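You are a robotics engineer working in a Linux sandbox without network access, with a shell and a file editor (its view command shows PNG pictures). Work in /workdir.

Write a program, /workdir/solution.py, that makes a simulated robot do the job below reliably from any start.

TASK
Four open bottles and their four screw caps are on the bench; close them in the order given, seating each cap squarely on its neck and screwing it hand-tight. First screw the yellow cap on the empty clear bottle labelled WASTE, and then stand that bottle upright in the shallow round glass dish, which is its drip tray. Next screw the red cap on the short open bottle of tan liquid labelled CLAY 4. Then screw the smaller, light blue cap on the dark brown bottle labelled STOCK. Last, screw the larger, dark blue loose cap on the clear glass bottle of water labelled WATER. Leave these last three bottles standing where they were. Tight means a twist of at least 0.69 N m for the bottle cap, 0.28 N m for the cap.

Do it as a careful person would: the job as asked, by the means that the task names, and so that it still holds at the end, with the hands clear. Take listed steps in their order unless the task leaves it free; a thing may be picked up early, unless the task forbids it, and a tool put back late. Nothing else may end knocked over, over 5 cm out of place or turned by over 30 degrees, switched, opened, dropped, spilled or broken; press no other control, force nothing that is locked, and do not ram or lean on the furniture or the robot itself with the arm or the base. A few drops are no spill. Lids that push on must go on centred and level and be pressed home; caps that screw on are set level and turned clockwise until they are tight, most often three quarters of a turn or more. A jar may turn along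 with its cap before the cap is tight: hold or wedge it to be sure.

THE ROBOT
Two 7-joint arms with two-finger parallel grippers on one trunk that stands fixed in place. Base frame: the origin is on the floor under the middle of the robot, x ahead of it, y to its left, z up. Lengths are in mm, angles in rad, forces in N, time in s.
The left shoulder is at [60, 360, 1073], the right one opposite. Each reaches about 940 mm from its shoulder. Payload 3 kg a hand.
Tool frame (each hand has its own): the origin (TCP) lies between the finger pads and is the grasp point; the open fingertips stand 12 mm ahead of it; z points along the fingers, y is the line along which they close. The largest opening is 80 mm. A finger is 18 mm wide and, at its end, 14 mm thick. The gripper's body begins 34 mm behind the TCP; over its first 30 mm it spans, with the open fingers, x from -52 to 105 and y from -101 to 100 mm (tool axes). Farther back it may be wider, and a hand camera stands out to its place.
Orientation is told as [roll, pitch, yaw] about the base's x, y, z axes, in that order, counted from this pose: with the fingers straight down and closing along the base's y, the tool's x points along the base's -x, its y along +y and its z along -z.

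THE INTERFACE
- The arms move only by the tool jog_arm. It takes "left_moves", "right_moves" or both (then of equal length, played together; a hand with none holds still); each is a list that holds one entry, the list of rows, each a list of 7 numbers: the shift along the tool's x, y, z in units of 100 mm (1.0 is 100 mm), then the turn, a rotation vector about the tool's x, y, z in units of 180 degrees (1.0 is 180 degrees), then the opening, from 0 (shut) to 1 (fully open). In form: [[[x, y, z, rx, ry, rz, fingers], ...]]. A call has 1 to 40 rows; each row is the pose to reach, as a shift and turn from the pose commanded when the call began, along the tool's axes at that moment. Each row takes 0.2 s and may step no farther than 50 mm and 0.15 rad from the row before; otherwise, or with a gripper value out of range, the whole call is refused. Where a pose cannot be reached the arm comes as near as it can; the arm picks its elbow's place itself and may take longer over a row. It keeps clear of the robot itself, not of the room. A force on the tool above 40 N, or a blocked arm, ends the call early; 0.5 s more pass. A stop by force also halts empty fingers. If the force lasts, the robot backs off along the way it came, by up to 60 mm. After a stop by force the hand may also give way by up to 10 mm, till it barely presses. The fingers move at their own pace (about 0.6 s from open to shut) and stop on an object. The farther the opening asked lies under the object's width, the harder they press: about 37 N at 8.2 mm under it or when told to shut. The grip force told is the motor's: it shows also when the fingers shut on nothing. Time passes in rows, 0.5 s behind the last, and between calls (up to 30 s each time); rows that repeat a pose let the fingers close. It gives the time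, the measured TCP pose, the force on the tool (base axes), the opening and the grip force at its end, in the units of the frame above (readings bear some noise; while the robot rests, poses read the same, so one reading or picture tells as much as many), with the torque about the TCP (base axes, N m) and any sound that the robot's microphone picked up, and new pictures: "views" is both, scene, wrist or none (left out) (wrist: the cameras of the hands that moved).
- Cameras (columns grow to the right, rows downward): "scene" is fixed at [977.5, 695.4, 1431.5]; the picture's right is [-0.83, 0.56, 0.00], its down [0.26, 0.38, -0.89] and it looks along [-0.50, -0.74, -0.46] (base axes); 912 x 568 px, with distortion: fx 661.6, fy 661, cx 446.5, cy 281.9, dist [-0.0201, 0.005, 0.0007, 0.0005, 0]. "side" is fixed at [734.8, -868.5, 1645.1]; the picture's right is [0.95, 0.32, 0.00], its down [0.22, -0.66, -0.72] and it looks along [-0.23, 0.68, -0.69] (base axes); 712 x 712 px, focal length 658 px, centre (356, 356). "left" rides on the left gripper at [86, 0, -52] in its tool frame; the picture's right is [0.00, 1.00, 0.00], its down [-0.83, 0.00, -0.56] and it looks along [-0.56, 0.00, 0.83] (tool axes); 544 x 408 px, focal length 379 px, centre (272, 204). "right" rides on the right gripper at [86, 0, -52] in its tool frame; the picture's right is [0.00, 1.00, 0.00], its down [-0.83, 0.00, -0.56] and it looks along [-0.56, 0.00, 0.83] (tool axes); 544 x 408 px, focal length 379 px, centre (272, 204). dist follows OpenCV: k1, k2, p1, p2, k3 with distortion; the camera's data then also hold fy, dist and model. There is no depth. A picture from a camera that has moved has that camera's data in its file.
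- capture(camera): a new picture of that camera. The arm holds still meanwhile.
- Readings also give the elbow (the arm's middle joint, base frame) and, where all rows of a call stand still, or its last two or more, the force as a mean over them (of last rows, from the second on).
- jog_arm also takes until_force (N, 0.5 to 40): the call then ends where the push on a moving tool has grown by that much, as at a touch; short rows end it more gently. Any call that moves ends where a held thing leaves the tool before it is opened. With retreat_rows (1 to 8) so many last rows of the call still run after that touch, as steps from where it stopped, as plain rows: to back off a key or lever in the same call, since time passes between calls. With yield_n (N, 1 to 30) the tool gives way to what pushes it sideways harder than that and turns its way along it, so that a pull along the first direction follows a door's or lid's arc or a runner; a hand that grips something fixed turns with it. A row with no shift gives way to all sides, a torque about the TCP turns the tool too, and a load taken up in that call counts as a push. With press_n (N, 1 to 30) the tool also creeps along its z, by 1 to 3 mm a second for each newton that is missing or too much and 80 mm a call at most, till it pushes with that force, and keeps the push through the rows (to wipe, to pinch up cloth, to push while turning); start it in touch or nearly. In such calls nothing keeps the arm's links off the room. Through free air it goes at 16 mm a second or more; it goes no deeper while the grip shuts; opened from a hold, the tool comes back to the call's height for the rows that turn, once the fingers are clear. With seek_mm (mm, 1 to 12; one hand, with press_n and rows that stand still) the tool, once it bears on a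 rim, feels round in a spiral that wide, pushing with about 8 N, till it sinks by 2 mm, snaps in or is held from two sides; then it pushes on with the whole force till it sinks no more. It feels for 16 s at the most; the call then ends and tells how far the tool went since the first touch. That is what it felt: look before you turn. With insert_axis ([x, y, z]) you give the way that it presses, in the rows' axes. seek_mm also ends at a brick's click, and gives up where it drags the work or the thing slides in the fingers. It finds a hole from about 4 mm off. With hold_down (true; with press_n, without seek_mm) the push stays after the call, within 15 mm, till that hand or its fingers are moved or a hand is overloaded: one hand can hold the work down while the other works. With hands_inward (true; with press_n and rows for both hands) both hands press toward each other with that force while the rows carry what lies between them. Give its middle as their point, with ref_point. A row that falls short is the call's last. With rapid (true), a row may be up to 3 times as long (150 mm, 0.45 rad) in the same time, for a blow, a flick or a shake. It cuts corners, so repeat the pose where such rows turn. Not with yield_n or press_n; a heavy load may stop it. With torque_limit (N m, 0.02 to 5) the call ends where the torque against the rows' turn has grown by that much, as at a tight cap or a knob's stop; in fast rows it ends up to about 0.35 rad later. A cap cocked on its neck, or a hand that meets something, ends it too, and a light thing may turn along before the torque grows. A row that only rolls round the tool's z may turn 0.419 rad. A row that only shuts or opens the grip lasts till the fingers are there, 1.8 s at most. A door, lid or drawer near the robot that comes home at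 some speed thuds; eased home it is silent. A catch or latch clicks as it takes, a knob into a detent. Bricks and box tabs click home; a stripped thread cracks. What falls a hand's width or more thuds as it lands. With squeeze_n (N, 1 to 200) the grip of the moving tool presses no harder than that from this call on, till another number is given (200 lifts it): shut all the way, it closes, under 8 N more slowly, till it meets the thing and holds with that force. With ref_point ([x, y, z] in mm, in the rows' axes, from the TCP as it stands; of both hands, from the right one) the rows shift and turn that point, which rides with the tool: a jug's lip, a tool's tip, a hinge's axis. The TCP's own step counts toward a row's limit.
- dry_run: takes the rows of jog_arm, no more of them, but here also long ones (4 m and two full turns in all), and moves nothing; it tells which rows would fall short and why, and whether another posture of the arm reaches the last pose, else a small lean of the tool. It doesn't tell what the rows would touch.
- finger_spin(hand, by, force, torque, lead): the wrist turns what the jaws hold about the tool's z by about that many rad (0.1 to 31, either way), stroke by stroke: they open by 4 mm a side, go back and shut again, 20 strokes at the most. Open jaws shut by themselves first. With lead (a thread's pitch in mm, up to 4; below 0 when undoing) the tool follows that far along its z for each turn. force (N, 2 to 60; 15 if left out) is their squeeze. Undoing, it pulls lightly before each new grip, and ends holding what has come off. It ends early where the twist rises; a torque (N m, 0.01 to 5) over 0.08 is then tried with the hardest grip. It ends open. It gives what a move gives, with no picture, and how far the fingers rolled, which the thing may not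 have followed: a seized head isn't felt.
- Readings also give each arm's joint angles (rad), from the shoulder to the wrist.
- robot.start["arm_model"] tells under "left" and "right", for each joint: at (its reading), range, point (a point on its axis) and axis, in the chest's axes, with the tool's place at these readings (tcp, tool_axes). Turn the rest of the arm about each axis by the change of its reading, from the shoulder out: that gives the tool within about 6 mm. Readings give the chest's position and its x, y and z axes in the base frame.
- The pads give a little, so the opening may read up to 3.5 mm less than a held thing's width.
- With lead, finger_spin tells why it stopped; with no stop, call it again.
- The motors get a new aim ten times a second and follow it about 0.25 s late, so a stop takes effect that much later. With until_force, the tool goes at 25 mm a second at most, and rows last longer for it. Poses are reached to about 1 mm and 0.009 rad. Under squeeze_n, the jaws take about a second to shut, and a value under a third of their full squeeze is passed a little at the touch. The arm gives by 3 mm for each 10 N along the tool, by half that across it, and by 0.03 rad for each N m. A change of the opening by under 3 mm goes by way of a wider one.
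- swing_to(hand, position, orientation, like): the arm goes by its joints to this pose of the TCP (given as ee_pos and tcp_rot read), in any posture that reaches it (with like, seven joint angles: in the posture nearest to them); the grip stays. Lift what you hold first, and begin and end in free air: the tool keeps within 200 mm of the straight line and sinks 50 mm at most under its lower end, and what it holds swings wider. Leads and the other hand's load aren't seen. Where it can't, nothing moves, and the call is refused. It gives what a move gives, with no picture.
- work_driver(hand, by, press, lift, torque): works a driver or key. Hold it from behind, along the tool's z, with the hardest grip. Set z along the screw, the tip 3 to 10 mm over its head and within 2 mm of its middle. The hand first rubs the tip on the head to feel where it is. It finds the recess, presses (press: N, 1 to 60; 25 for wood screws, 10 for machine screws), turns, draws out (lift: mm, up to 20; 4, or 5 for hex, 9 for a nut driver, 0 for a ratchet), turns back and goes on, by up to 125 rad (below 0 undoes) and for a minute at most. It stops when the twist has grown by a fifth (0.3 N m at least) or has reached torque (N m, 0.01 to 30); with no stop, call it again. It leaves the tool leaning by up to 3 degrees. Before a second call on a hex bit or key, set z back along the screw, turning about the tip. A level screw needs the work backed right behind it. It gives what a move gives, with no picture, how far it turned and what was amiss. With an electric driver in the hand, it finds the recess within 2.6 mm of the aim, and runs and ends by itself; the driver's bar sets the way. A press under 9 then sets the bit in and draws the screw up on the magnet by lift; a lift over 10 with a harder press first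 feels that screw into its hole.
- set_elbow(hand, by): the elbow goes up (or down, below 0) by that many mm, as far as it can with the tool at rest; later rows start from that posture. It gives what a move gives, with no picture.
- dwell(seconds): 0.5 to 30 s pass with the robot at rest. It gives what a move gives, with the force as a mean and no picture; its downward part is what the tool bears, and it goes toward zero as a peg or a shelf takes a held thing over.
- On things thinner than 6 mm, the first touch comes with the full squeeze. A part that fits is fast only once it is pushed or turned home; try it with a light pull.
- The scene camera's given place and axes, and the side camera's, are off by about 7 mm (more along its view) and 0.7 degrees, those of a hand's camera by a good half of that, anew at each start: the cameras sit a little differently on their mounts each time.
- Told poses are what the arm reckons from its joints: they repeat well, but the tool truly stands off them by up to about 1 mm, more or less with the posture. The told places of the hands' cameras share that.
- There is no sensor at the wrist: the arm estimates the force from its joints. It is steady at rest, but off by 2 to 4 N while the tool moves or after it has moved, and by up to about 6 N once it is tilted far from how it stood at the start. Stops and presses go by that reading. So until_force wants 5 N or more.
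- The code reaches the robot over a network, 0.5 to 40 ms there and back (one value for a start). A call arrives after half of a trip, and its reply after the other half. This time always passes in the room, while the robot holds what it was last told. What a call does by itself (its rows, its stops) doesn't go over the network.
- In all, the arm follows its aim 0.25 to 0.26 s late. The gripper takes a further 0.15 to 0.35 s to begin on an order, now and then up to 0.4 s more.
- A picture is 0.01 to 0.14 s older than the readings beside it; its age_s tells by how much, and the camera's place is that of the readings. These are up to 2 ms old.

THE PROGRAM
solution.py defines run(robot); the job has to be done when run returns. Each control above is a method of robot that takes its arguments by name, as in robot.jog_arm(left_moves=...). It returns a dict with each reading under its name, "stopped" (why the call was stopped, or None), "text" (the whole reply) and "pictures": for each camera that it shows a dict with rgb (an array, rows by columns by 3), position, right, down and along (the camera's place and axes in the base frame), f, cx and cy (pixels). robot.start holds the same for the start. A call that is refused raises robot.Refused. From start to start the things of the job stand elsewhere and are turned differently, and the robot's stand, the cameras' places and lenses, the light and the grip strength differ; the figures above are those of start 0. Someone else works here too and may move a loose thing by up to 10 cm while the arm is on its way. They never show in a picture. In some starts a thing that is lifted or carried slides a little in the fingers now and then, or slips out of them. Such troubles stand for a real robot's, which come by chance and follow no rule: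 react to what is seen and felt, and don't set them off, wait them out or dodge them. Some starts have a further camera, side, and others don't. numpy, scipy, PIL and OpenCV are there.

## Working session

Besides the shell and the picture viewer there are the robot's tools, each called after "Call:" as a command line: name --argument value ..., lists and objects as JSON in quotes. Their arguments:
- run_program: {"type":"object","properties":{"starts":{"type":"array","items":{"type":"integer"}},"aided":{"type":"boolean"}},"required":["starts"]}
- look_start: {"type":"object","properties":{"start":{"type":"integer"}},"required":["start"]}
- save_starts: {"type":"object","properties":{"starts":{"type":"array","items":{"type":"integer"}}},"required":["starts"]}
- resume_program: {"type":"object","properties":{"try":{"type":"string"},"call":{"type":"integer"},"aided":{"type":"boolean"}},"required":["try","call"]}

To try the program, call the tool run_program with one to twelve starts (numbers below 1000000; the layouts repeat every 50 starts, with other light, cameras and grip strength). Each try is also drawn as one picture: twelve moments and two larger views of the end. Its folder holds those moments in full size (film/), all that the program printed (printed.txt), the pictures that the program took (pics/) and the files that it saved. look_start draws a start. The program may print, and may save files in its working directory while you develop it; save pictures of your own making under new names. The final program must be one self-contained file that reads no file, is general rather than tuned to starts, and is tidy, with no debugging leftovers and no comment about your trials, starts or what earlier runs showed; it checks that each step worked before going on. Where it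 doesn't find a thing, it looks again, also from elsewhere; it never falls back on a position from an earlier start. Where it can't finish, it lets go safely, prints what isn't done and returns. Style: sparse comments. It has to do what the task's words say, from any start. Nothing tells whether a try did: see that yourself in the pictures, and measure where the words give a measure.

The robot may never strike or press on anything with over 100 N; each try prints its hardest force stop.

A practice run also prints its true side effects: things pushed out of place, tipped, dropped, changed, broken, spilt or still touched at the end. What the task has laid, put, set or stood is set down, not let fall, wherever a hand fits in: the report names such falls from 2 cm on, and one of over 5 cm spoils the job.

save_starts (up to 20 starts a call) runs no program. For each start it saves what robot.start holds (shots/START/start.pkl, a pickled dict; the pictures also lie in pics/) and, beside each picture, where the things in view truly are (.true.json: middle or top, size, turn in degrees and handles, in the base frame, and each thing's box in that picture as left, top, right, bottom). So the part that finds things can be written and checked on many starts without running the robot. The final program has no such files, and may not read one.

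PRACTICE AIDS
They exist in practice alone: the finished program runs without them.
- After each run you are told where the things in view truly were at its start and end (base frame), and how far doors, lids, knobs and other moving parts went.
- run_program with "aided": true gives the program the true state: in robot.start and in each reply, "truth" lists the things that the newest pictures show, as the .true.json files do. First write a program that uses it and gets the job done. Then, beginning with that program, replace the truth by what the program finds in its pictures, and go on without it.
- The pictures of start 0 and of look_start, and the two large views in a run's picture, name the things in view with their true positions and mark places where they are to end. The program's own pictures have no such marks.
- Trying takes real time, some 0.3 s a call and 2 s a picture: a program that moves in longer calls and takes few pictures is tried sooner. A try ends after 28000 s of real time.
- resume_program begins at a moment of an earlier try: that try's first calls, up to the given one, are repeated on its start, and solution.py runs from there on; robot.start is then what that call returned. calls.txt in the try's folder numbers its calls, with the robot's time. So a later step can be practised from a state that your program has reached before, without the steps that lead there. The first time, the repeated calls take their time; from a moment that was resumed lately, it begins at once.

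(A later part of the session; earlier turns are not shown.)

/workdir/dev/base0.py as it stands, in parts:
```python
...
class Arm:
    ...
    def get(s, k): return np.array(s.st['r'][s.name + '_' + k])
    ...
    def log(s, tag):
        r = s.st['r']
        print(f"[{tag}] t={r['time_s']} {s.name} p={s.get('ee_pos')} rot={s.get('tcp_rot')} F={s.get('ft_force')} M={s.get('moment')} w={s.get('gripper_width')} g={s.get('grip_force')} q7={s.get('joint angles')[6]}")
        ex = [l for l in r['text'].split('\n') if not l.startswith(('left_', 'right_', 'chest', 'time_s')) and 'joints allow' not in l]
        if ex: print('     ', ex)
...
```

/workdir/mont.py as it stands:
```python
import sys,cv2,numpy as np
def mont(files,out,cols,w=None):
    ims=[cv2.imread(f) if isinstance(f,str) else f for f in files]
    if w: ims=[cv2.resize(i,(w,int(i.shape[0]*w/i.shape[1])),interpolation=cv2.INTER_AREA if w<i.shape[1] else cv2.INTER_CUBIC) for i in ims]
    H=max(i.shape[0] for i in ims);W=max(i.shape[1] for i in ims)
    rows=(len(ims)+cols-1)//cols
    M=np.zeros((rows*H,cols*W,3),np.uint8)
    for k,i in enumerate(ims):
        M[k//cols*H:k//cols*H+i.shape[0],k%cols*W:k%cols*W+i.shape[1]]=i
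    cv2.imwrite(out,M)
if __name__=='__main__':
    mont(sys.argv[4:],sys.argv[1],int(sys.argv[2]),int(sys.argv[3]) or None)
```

View /workdir/v/a.png

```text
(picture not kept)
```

View /workdir/v/b.png

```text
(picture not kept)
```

```bash
cd /workdir; cat > dev/vis0.py <<'E'
import math, pickle
import cv2
import numpy as np
from scipy.spatial.transform import Rotation as Rot
np.set_printoptions(precision=2,suppress=True,linewidth=200)

def unit(v):
    return v / np.maximum(np.linalg.norm(v, axis=-1, keepdims=True), 1e-9)

class View:
    def __init__(self, pic, mount):
        self.pic=pic
        self.mount = mount
        self.told_place = np.array(pic['position'], float)
        self.told_axes = np.array([pic['right'], pic['down'], pic['along']], float)
        self.f, self.centre = pic['f'], np.array([pic['cx'], pic['cy']]) - 0.5
        rgb = np.asarray(pic['rgb'], np.float32)
        px = cv2.blur(rgb, (5, 5))[:300:4, ::4].reshape(-1, 3)
        px = px[px.min(1) >= np.percentile(px.min(1), 60)]
        self.image = cv2.GaussianBlur(rgb, (0, 0), 0.8) / np.median(px, 0)
    def pose(self, mount=None):
        m = self.mount if mount is None else mount
        return self.told_place + m[:3] @ self.told_axes, Rot.from_rotvec(m[3:6] / 500).as_matrix() @ self.told_axes
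    def project(self, P, mount=None):
        place, axes = self.pose(mount)
        d = (P - place) @ axes.T
        return self.centre + self.f * d[..., :2] / np.maximum(d[..., 2:], 1.0)

def contour(profile, foot, eye, n=90):
    r, z = np.array(profile, float).T
    d = eye - foot
    phi = np.linspace(0, 2 * math.pi, n + 1)
    radial = np.stack([np.cos(phi), np.sin(phi), 0 * phi], 1)
    k = np.argmax((r - (radial @ d)[:, None]) / np.maximum(d[2] - z, 1.0), 1)
    return foot + radial * r[k, None] + np.outer(z[k], [0, 0, 1]), k, radial
E
cat > dev/ov.py <<'E'
exec(open('dev/vis0.py').read())
import sys; sys.path.insert(0,'.')
from mont import mont
from scipy.optimize import least_squares
G=[(32,0),(35,4),(35,88),(33,97),(27,106)]
SH={'waste':[G,[(20.5,115),(20.5,140)]],'water':[G,[(20.5,115),(20.5,140)],[(32.5,60)]],
 'clay':[[(27,3),(29.5,6),(29.5,64),(26,74)],[(20.5,90),(20.5,114)],[(18,84)]],
 'stock':[[(32,0),(35,4),(35,88),(31,98)],[(17,112),(17,136)]],'dish':[[(44,14)]],
 'yellow':[[(27,0),(27,21),(24,26)]],'blue':[[(27,0),(27,21),(24,26)]],'red':[[(27,0),(27,26),(24,31)]],'light':[[(23.5,0),(23.5,26)]]}
def kinds(V):
    caps=sorted({tuple(t['centre']) for v in V for t in v['truth'] if t['name']=='bottle cap' and t['foot_top_z'][0]<905},key=lambda c:c[1])
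    def k(t):
        if t['name']=='bottle cap':
            c=tuple(t['centre'])
            return None if c not in caps else 'red' if c[2]==915 else 'blue' if c==caps[0] else 'yellow'
        return {'waste bottle':'waste','water bottle':'water','sample bottle':'clay','lab bottle':'stock','petri dish':'dish','cap':'light'}.get(t['name'])
    for v in V:
        v['T']={k(t):np.array([*t['centre'][:2],900.]) for t in v['truth'] if k(t) and np.hypot(t['centre'][0]-60,abs(t['centre'][1])-360)<900 and t['foot_top_z'][0]<905}
    return V
def load(s):
    V=kinds(pickle.load(open(f'runs/007_start{s}/views.pkl','rb')))
    M={'left':np.zeros(6),'right':np.zeros(6)}
    return [View(v,M[v['cam']]) for v in V if v['cam'] in M],M
TAG={'waste bottle':'waste','water bottle':'water','sample bottle':'clay','lab bottle':'stock','petri dish':'dish','cap':'light'}
def crop(v,k,foot,shape,S=3,size=560):
    cs=[v.project(contour(p,foot,v.pose()[0])[0]) for p in shape]
    a=np.concatenate(cs);c=(a.min(0)+a.max(0))/2;S=size/((a.max(0)-a.min(0)).max()+24)
    A=np.array([[S,0,size/2-S*c[0]],[0,S,size/2-S*c[1]]])
    im=cv2.warpAffine(np.clip(v.pic['rgb']/np.median(v.pic['rgb'].reshape(-1,3)/np.maximum(v.image.reshape(-1,3),1e-3),0)*330-130*(k in('waste','water'))-110*(k not in('waste','water'))*v.image,0,255).astype(np.uint8)[...,::-1],A,(size,size),flags=cv2.INTER_CUBIC)
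    for q in cs:
        for p in q[::2]@A[:,:2].T+A[:,2]: cv2.circle(im,tuple(np.round(p*16).astype(int)),16,(0,0,255),-1,cv2.LINE_AA,4)
    return im
def samples(v,shape,foot,K):
    eye=v.pose()[0];out=[]
    cs=[contour(p,foot,eye) for p in shape];us=[v.project(c[0]) for c in cs]
    for i,((P,k,rad),u) in enumerate(zip(cs,us)):
        L=np.r_[0,np.cumsum(np.linalg.norm(np.diff(u,axis=0),axis=1))]
        if L[-1]>3000: continue
        t=np.interp(np.arange(0,L[-1],4),L,np.arange(len(u)));j=t.astype(int);a=(t-j)[:,None]
        uv=u[j]*(1-a)+u[j+1]*a;tan=unit(u[j+1]-u[j]);n=tan[:,::-1]*[1,-1]
        ok=(uv>10).all(1)&(uv<[534,300]).all(1)
        for i2,u2 in enumerate(us):
            if i2!=i and len(shape[i])>1 and len(shape[i2])>1:
                ok&=np.array([cv2.pointPolygonTest(u2.astype(np.float32),tuple(map(float,p)),True)<-3 for p in uv])
        if ok.sum()<5: continue
        uv,tan,n,j,a=uv[ok],tan[ok],n[ok],j[ok],a[ok]
        s=np.arange(-K-2,K+3)
        pr=sum(cv2.remap(v.image,(uv[:,None]+s[None,:,None]*n[:,None]+o*tan[:,None]).astype(np.float32),None,cv2.INTER_LINEAR,borderMode=cv2.BORDER_REPLICATE) for o in(-2,-1,0,1,2))/5
        e=np.linalg.norm(pr[:,2:]-pr[:,:-2],axis=2)
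        c=e[:,1:-1];pk=(c>e[:,:-2])&(c>=e[:,2:])
        b=np.argmax(pk*c*np.exp(-.5*(s[2:-2]/(K/1.5))**2),1);I=np.arange(len(b))
        l,m,r=e[I,b],e[I,b+1],e[I,b+2]
        off=s[2:-2][b]+np.clip(.5*(l-r)/np.minimum(l-2*m+r,-1e-6),-.5,.5)
        out.append(dict(piece=i,k0=k[j],k1=k[j+1],r0=rad[j],r1=rad[j+1],a=a,n=n,tgt=uv+off[:,None]*n,w=np.clip(m/.1,0,1)*pk[I,b]))
    return out
def pts(s,prof,foot):
    r,z=np.array(prof,float).T
    f=lambda k,rad: rad*r[k,None]+np.outer(z[k],[0,0,1])
    return foot+f(s['k0'],s['r0'])*(1-s['a'])+f(s['k1'],s['r1'])*s['a']
if __name__=='__main__':
    D={s:load(s) for s in(0,2,10,16,18,20,27,29)}
    SH={k:[np.array(p,float) for p in v] for k,v in SH.items()}
    off={}
    for it,K in enumerate((14,8,6,5,4,3,3,2)):
        S=[]
        for s,(V,M) in D.items():
            for v in V:
                for k,foot in v.pic['T'].items():
                    if it<2 and k in('waste','water','clay'): continue
                    key=(s,k,tuple(foot));o=off.setdefault(key,np.zeros(3))
                    S+=[dict(x,v=v,k=k,foot=foot,o=o,key=key,cam=(s,v.pic['cam'])) for x in samples(v,SH[k],foot+o,K)]
        def res(x,prof=None,m=None,o=None):
            return x['w']*((x['v'].project(pts(x,SH[x['k']][x['piece']] if prof is None else prof,x['foot']+(x['o'] if o is None else o)),m)-x['tgt'])*x['n']).sum(1)
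        fs=K/6
        for s,(V,M) in D.items():
            for c in M:
                X=[x for x in S if x['cam']==(s,c)]
                M[c][:]=least_squares(lambda m:np.concatenate([res(x,m=m) for x in X]),M[c],loss='cauchy',f_scale=fs,max_nfev=12).x
        if it>=1:
            for k in SH:
                for i,p in enumerate(SH[k]):
                    X=[x for x in S if x['k']==k and x['piece']==i]
                    if X:
                        r=least_squares(lambda q:np.concatenate([res(x,prof=q.reshape(-1,2)) for x in X]+[(q-p.ravel())*.1]*20),p.ravel(),loss='cauchy',f_scale=fs,max_nfev=8)
                        SH[k][i]=r.x.reshape(-1,2)
                        if it==7: print(k,SH[k][i].round(1).tolist(),np.median(np.abs(r.fun)).round(2))
        if it>=4:
            for key,o in off.items():
                X=[x for x in S if x['key']==key]
                if X: o[:2]=np.clip(least_squares(lambda q:np.concatenate([res(x,o=np.r_[q,0]) for x in X]),o[:2],loss='cauchy',f_scale=fs,max_nfev=6).x,-.8,.8)
    for s,(V,M) in D.items(): print(s,M,np.array([o[:2] for k,o in off.items() if k[0]==s]).std(0))
    pickle.dump((SH,{s:M for s,(V,M) in D.items()}),open('dev/shapes.pkl','wb'))
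    V=D[20][0];ims=[]
    for t in ('waste bottle','water bottle','sample bottle','lab bottle'):
        v=[v for v in V if v.pic['tag']==t][0];ims.append(crop(v,TAG[t],v.pic['T'][TAG[t]],SH[TAG[t]],size=480))
    for t in ('waste bottle','water bottle','sample bottle','lab bottle'):
        k=TAG[t]
        v=min([v for v in V if k in v.pic['T'] and v.pic['tag']!=t],key=lambda v:np.linalg.norm(v.project(v.pic['T'][k]+[0,0,70])-[272,260])+v.told_place[2]*.3);ims.append(crop(v,k,v.pic['T'][k],SH[k],size=480))
    mont(ims,'v/a.png',4)
E
time python3 dev/ov.py
```

```text
waste [[33.6, 0.5], [35.1, 5.0], [34.8, 98.7], [30.1, 104.9], [30.0, 106.0]] 0.31
waste [[20.6, 115.1], [20.6, 139.8]] 0.35
water [[31.9, 4.0], [35.1, 7.8], [34.9, 86.8], [31.7, 102.0], [27.2, 105.7]] 0.44
water [[23.4, 115.0], [20.5, 140.0]] 0.42
water [[35.5, 58.6]] 0.38
clay [[29.2, 4.1], [29.9, 4.9], [29.3, 68.4], [28.8, 70.8]] 0.34
clay [[23.5, 89.5], [20.7, 114.2]] 0.34
clay [[17.3, 90.0]] 0.77
stock [[33.5, 1.9], [35.0, 4.5], [34.7, 85.5], [32.5, 92.9]] 0.21
stock [[18.3, 111.8], [18.4, 135.8]] 0.19
dish [[43.3, 14.9]] 0.24
yellow [[28.2, 0.5], [26.3, 23.3], [25.6, 24.4]] 0.26
blue [[28.3, 0.4], [27.1, 20.1], [25.7, 24.8]] 0.21
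red [[28.1, 0.2], [27.0, 25.8], [25.9, 29.4]] 0.23
light [[23.6, 0.5], [23.5, 24.8]] 0.21
0 {'left': array([-4.64,  1.26, -0.94,  4.41, -1.34, -0.86]), 'right': array([ 1.52,  2.25,  2.34, -1.78,  0.62, -3.85])} [0.08 0.18]
2 {'left': array([ 3.18,  3.38, -1.42, -2.59, -0.13, -0.55]), 'right': array([-2.42,  0.61,  4.24, -4.17,  0.49,  4.4 ])} [0.16 0.31]
10 {'left': array([ 0.59, -1.85, -1.81, -1.18, -1.28, -1.31]), 'right': array([-2.18, -1.83, -3.71, -0.89, -1.4 ,  0.09])} [0.33 0.24]
16 {'left': array([-1.03,  0.06,  3.35, -1.29, -0.4 , -0.36]), 'right': array([ 3.59, -2.36, -1.3 ,  1.95,  2.36,  3.66])} [0.13 0.18]
18 {'left': array([-3.2 , -1.47,  1.41, -3.81,  1.1 , -0.92]), 'right': array([ 0.34, -2.84, -4.29, -0.33,  1.73, -2.18])} [0.13 0.08]
20 {'left': array([ 1.05, -0.26,  5.09, -3.57, -0.08, -2.89]), 'right': array([-0.11,  1.17,  3.69,  0.92,  2.19, -3.3 ])} [0.07 0.17]
27 {'left': array([ 0.4 ,  1.25, -8.7 , -0.34, -4.54,  1.61]), 'right': array([ 2.32,  0.81, -1.81, -0.57, -3.17,  2.87])} [0.2 0.1]
29 {'left': array([ 1.39, -0.27, -1.83, -1.69,  3.  ,  3.87]), 'right': array([-0.55,  3.76,  2.57,  4.14,  0.48,  1.51])} [0.26 0.06]
real	0m42.833s
user	1m8.245s
sys	0m0.974s
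```

View /workdir/v/a.png

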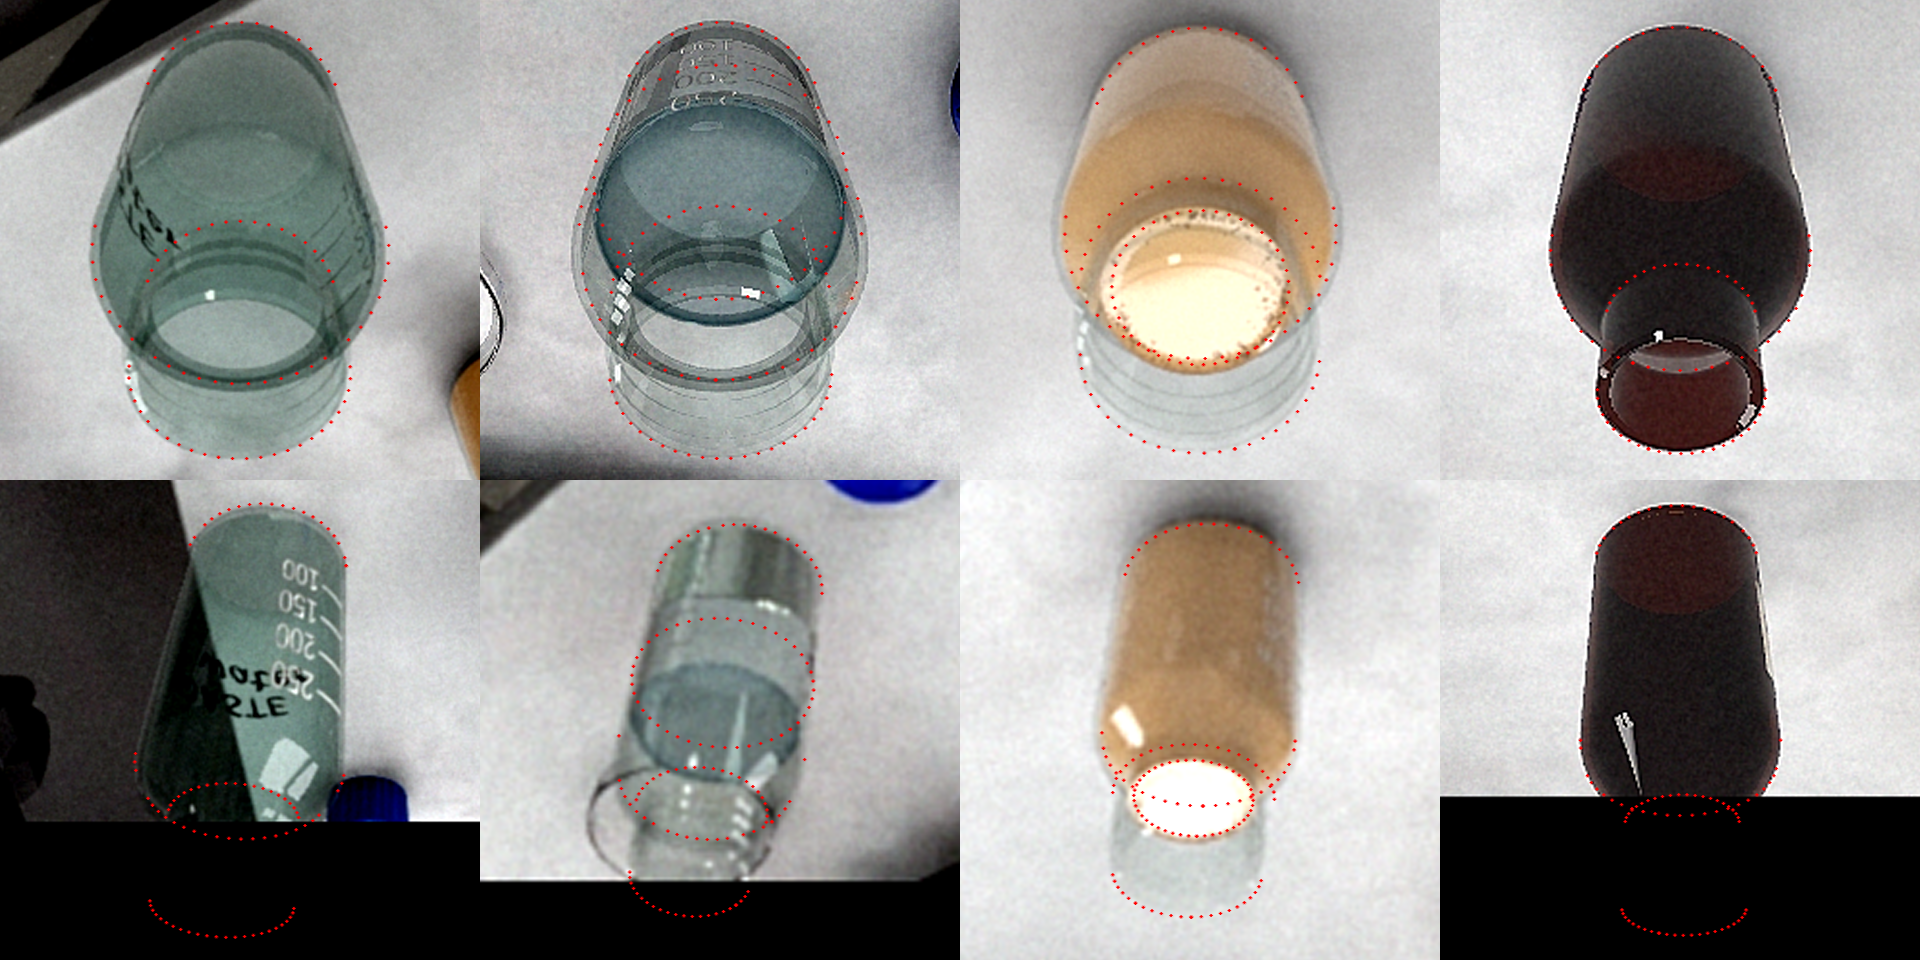

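```bash
cd /workdir; python3 - <<'E'
s=open('dev/ov.py').read()
s=s.replace("G=[(32,0),(35,4),(35,88),(33,97),(27,106)]","G=[(33.5,0.5),(35,4),(35,88),(33.7,95.5),(30.5,103)]").replace("[(32.5,60)]","[(32,84)]").replace("[(20.5,115),(20.5,140)]","[(21.5,120),(20.6,140)]").replace("[(27,3),(29.5,6),(29.5,64),(26,74)],[(20.5,90),(20.5,114)],[(18,84)]","[(28.5,3),(29.7,6),(29.7,64),(28,72)],[(21.5,94),(20.6,114)],[(18.3,91.5)]").replace("[(32,0),(35,4),(35,88),(31,98)],[(17,112),(17,136)]","[(33.5,1.5),(35,4.5),(34.8,85.5),(32.5,93)],[(18.3,112),(18.4,136)]")
s=s.replace("(14,8,6,5,4,3,3,2)","(14,8,5,4,3,3,2,2)").replace("if it>=1:\n","if it>=1 :\n")
s=s.replace("    pickle.dump((SH","""    for k in('water','clay'):
        for s in D:
            X=[x for x in S if x['k']==k and x['piece']==2 and x['cam'][0]==s]
            print(k,s,least_squares(lambda q:np.concatenate([res(x,prof=q.reshape(-1,2)) for x in X]),SH[k][2].ravel(),loss='cauchy',f_scale=.4).x,np.concatenate([x['w'] for x in X]).mean().round(2),end=';')
    pickle.dump((SH""")
open('dev/ov.py','w').write(s)
E
python3 dev/ov.py | grep -v left
cat > dev/col.py <<'E'
__name__='x'
exec(open('dev/ov.py').read())
SH,MM=pickle.load(open('dev/shapes.pkl','rb'))
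C={}
for s in MM:
    V,M=load(s)
    for c in M: M[c][:]=MM[s][c]
    for v in V:
        im=cv2.GaussianBlur(v.image,(0,0),1.2)
        for k,foot in list(v.pic['T'].items())+([('wring',v.pic['T']['water'])] if 'water' in v.pic['T'] else [])+([('wlow',v.pic['T']['water'])] if 'water' in v.pic['T'] else []):
            prof=SH['water'][2] if k=='wring' else SH['water'][0] if k=='wlow' else SH[k][0]
            u=v.project(contour(prof,foot,v.pose()[0])[0])
            if (u<0).any() or (u>[544,310]).any(): continue
            m=np.zeros((408,544),np.uint8);cv2.fillPoly(m,[u.astype(np.int32)],1)
            if k=='wlow': cv2.fillPoly(m,[v.project(contour(SH['water'][2],foot,v.pose()[0])[0]).astype(np.int32)],0)
            px=im[cv2.erode(m,np.ones((5,5)))>0]+.03
            if len(px)<30: continue
            f=np.stack([np.log(px[:,0]/px[:,1]),np.log(px[:,2]/px[:,1]),px.max(1)],1)
            C.setdefault(k,[]).append(np.percentile(f,[10,50,90],axis=0))
for k,c in C.items():
    c=np.array(c);print(k,len(c))
    for j,n in enumerate(('r/g','b/g','max')): print('   ',n,'p10 med %.2f | medians %s | p90 med %.2f'%(np.median(c[:,0,j]),np.percentile(c[:,1,j],[0,10,50,90,100]),np.median(c[:,2,j])))
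E
python3 dev/col.py
```

```text
waste [[33.6, 0.8], [35.1, 5.2], [34.8, 98.5], [32.8, 98.6], [29.1, 107.0]] 0.3
waste [[20.8, 119.9], [20.6, 140.1]] 0.36
water [[33.4, 0.3], [35.0, 5.0], [35.0, 94.9], [32.5, 99.6], [29.5, 107.1]] 0.3
water [[23.2, 120.1], [20.4, 140.5]] 0.4
water [[32.8, 77.0]] 0.38
clay [[29.8, 4.9], [30.0, 5.3], [29.3, 68.6], [27.9, 73.9]] 0.35
clay [[22.2, 101.5], [20.6, 114.4]] 0.32
clay [[18.7, 92.2]] 0.3
stock [[33.9, 2.5], [35.0, 4.9], [34.7, 85.6], [32.6, 93.0]] 0.21
stock [[18.3, 111.9], [18.3, 136.1]] 0.2
dish [[43.3, 15.1]] 0.25
yellow [[28.2, 0.7], [26.2, 23.7], [26.0, 23.7]] 0.27
blue [[28.3, 0.6], [27.1, 20.7], [25.6, 25.2]] 0.2
red [[28.1, 0.4], [27.0, 25.9], [25.9, 29.6]] 0.23
light [[23.6, 0.7], [23.5, 25.1]] 0.21
water 0 [32.83 77.04] 0.93;water 2 [32.64 77.2 ] 0.93;water 10 [32.66 77.14] 0.97;water 16 [32.8  76.95] 0.95;water 18 [32.8  76.98] 0.94;water 20 [32.71 77.12] 0.95;water 27 [32.89 77.26] 0.92;water 29 [32.81 77.1 ] 0.96;clay 0 [18.71 92.28] 0.98;clay 2 [18.66 92.34] 0.95;clay 10 [18.62 92.35] 0.97;clay 16 [18.66 92.3 ] 0.98;clay 18 [18.69 92.14] 0.99;clay 20 [18.69 92.12] 0.94;clay 27 [18.74 92.26] 0.94;clay 29 [18.69 92.07] 0.96;
stock 39
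    r/g p10 med 0.04 | medians [0.07 0.09 0.12 0.16 0.17] | p90 med 0.24
    b/g p10 med -0.03 | medians [-0.02 -0.02 -0.01  0.    0.01] | p90 med 0.01
    max p10 med 0.17 | medians [0.18 0.2  0.24 0.27 0.28] | p90 med 0.41
water 42
    r/g p10 med -0.09 | medians [-0.07 -0.07 -0.06 -0.04  0.  ] | p90 med -0.02
    b/g p10 med -0.01 | medians [-0.02 -0.01 -0.    0.    0.  ] | p90 med 0.01
    max p10 med 0.73 | medians [0.72 0.77 0.83 0.92 1.11] | p90 med 0.92
blue 52
    r/g p10 med -0.47 | medians [-0.5  -0.46 -0.25 -0.17 -0.13] | p90 med -0.11
    b/g p10 med 0.58 | medians [0.58 0.7  0.82 1.   1.03] | p90 med 1.01
    max p10 med 0.52 | medians [0.71 0.83 0.88 0.92 0.93] | p90 med 0.99
light 78
    r/g p10 med -0.24 | medians [-0.3  -0.28 -0.21 -0.14 -0.05] | p90 med -0.17
    b/g p10 med 0.41 | medians [0.28 0.36 0.46 0.54 0.55] | p90 med 0.49
    max p10 med 0.58 | medians [0.5  0.83 0.9  1.   1.2 ] | p90 med 0.93
wring 51
    r/g p10 med -0.09 | medians [-0.08 -0.08 -0.07 -0.06 -0.01] | p90 med -0.06
    b/g p10 med -0.01 | medians [-0.01 -0.    0.    0.    0.01] | p90 med 0.01
    max p10 med 0.75 | medians [0.72 0.76 0.83 0.96 1.14] | p90 med 0.91
wlow 42
    r/g p10 med -0.04 | medians [-0.04 -0.03 -0.02 -0.01  0.02] | p90 med -0.01
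    b/g p10 med -0.02 | medians [-0.02 -0.01 -0.01 -0.    0.  ] | p90 med 0.00
    max p10 med 0.73 | medians [0.71 0.75 0.86 0.91 1.11] | p90 med 0.94
waste 50
    r/g p10 med -0.10 | medians [-0.1  -0.09 -0.08 -0.06 -0.05] | p90 med -0.05
    b/g p10 med -0.04 | medians [-0.04 -0.03 -0.03 -0.02 -0.02] | p90 med -0.02
    max p10 med 0.68 | medians [0.62 0.7  0.77 0.83 0.91] | p90 med 0.84
clay 41
    r/g p10 med 0.10 | medians [0.14 0.16 0.19 0.21 0.22] | p90 med 0.22
    b/g p10 med -0.33 | medians [-0.3  -0.3  -0.25 -0.21 -0.18] | p90 med -0.13
    max p10 med 0.72 | medians [0.75 0.78 0.84 0.98 1.02] | p90 med 1.30
red 50
    r/g p10 med 0.65 | medians [0.82 0.86 1.09 1.25 1.47] | p90 med 1.52
    b/g p10 med 0.04 | medians [0.06 0.07 0.1  0.13 0.21] | p90 med 0.22
    max p10 med 0.47 | medians [0.78 0.84 0.89 0.92 0.95] | p90 med 1.02
yellow 43
    r/g p10 med 0.13 | medians [0.06 0.12 0.16 0.16 0.17] | p90 med 0.18
    b/g p10 med -1.71 | medians [-1.39 -1.36 -1.06 -0.96 -0.94] | p90 med -0.72
    max p10 med 0.62 | medians [1.11 1.18 1.21 1.26 1.31] | p90 med 1.33
dish 42
    r/g p10 med -0.00 | medians [-0.03 -0.    0.    0.01  0.01] | p90 med 0.01
    b/g p10 med -0.00 | medians [-0.01 -0.   -0.    0.    0.03] | p90 med 0.00
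    max p10 med 0.91 | medians [0.88 0.93 0.96 1.16 1.97] | p90 med 0.99
```

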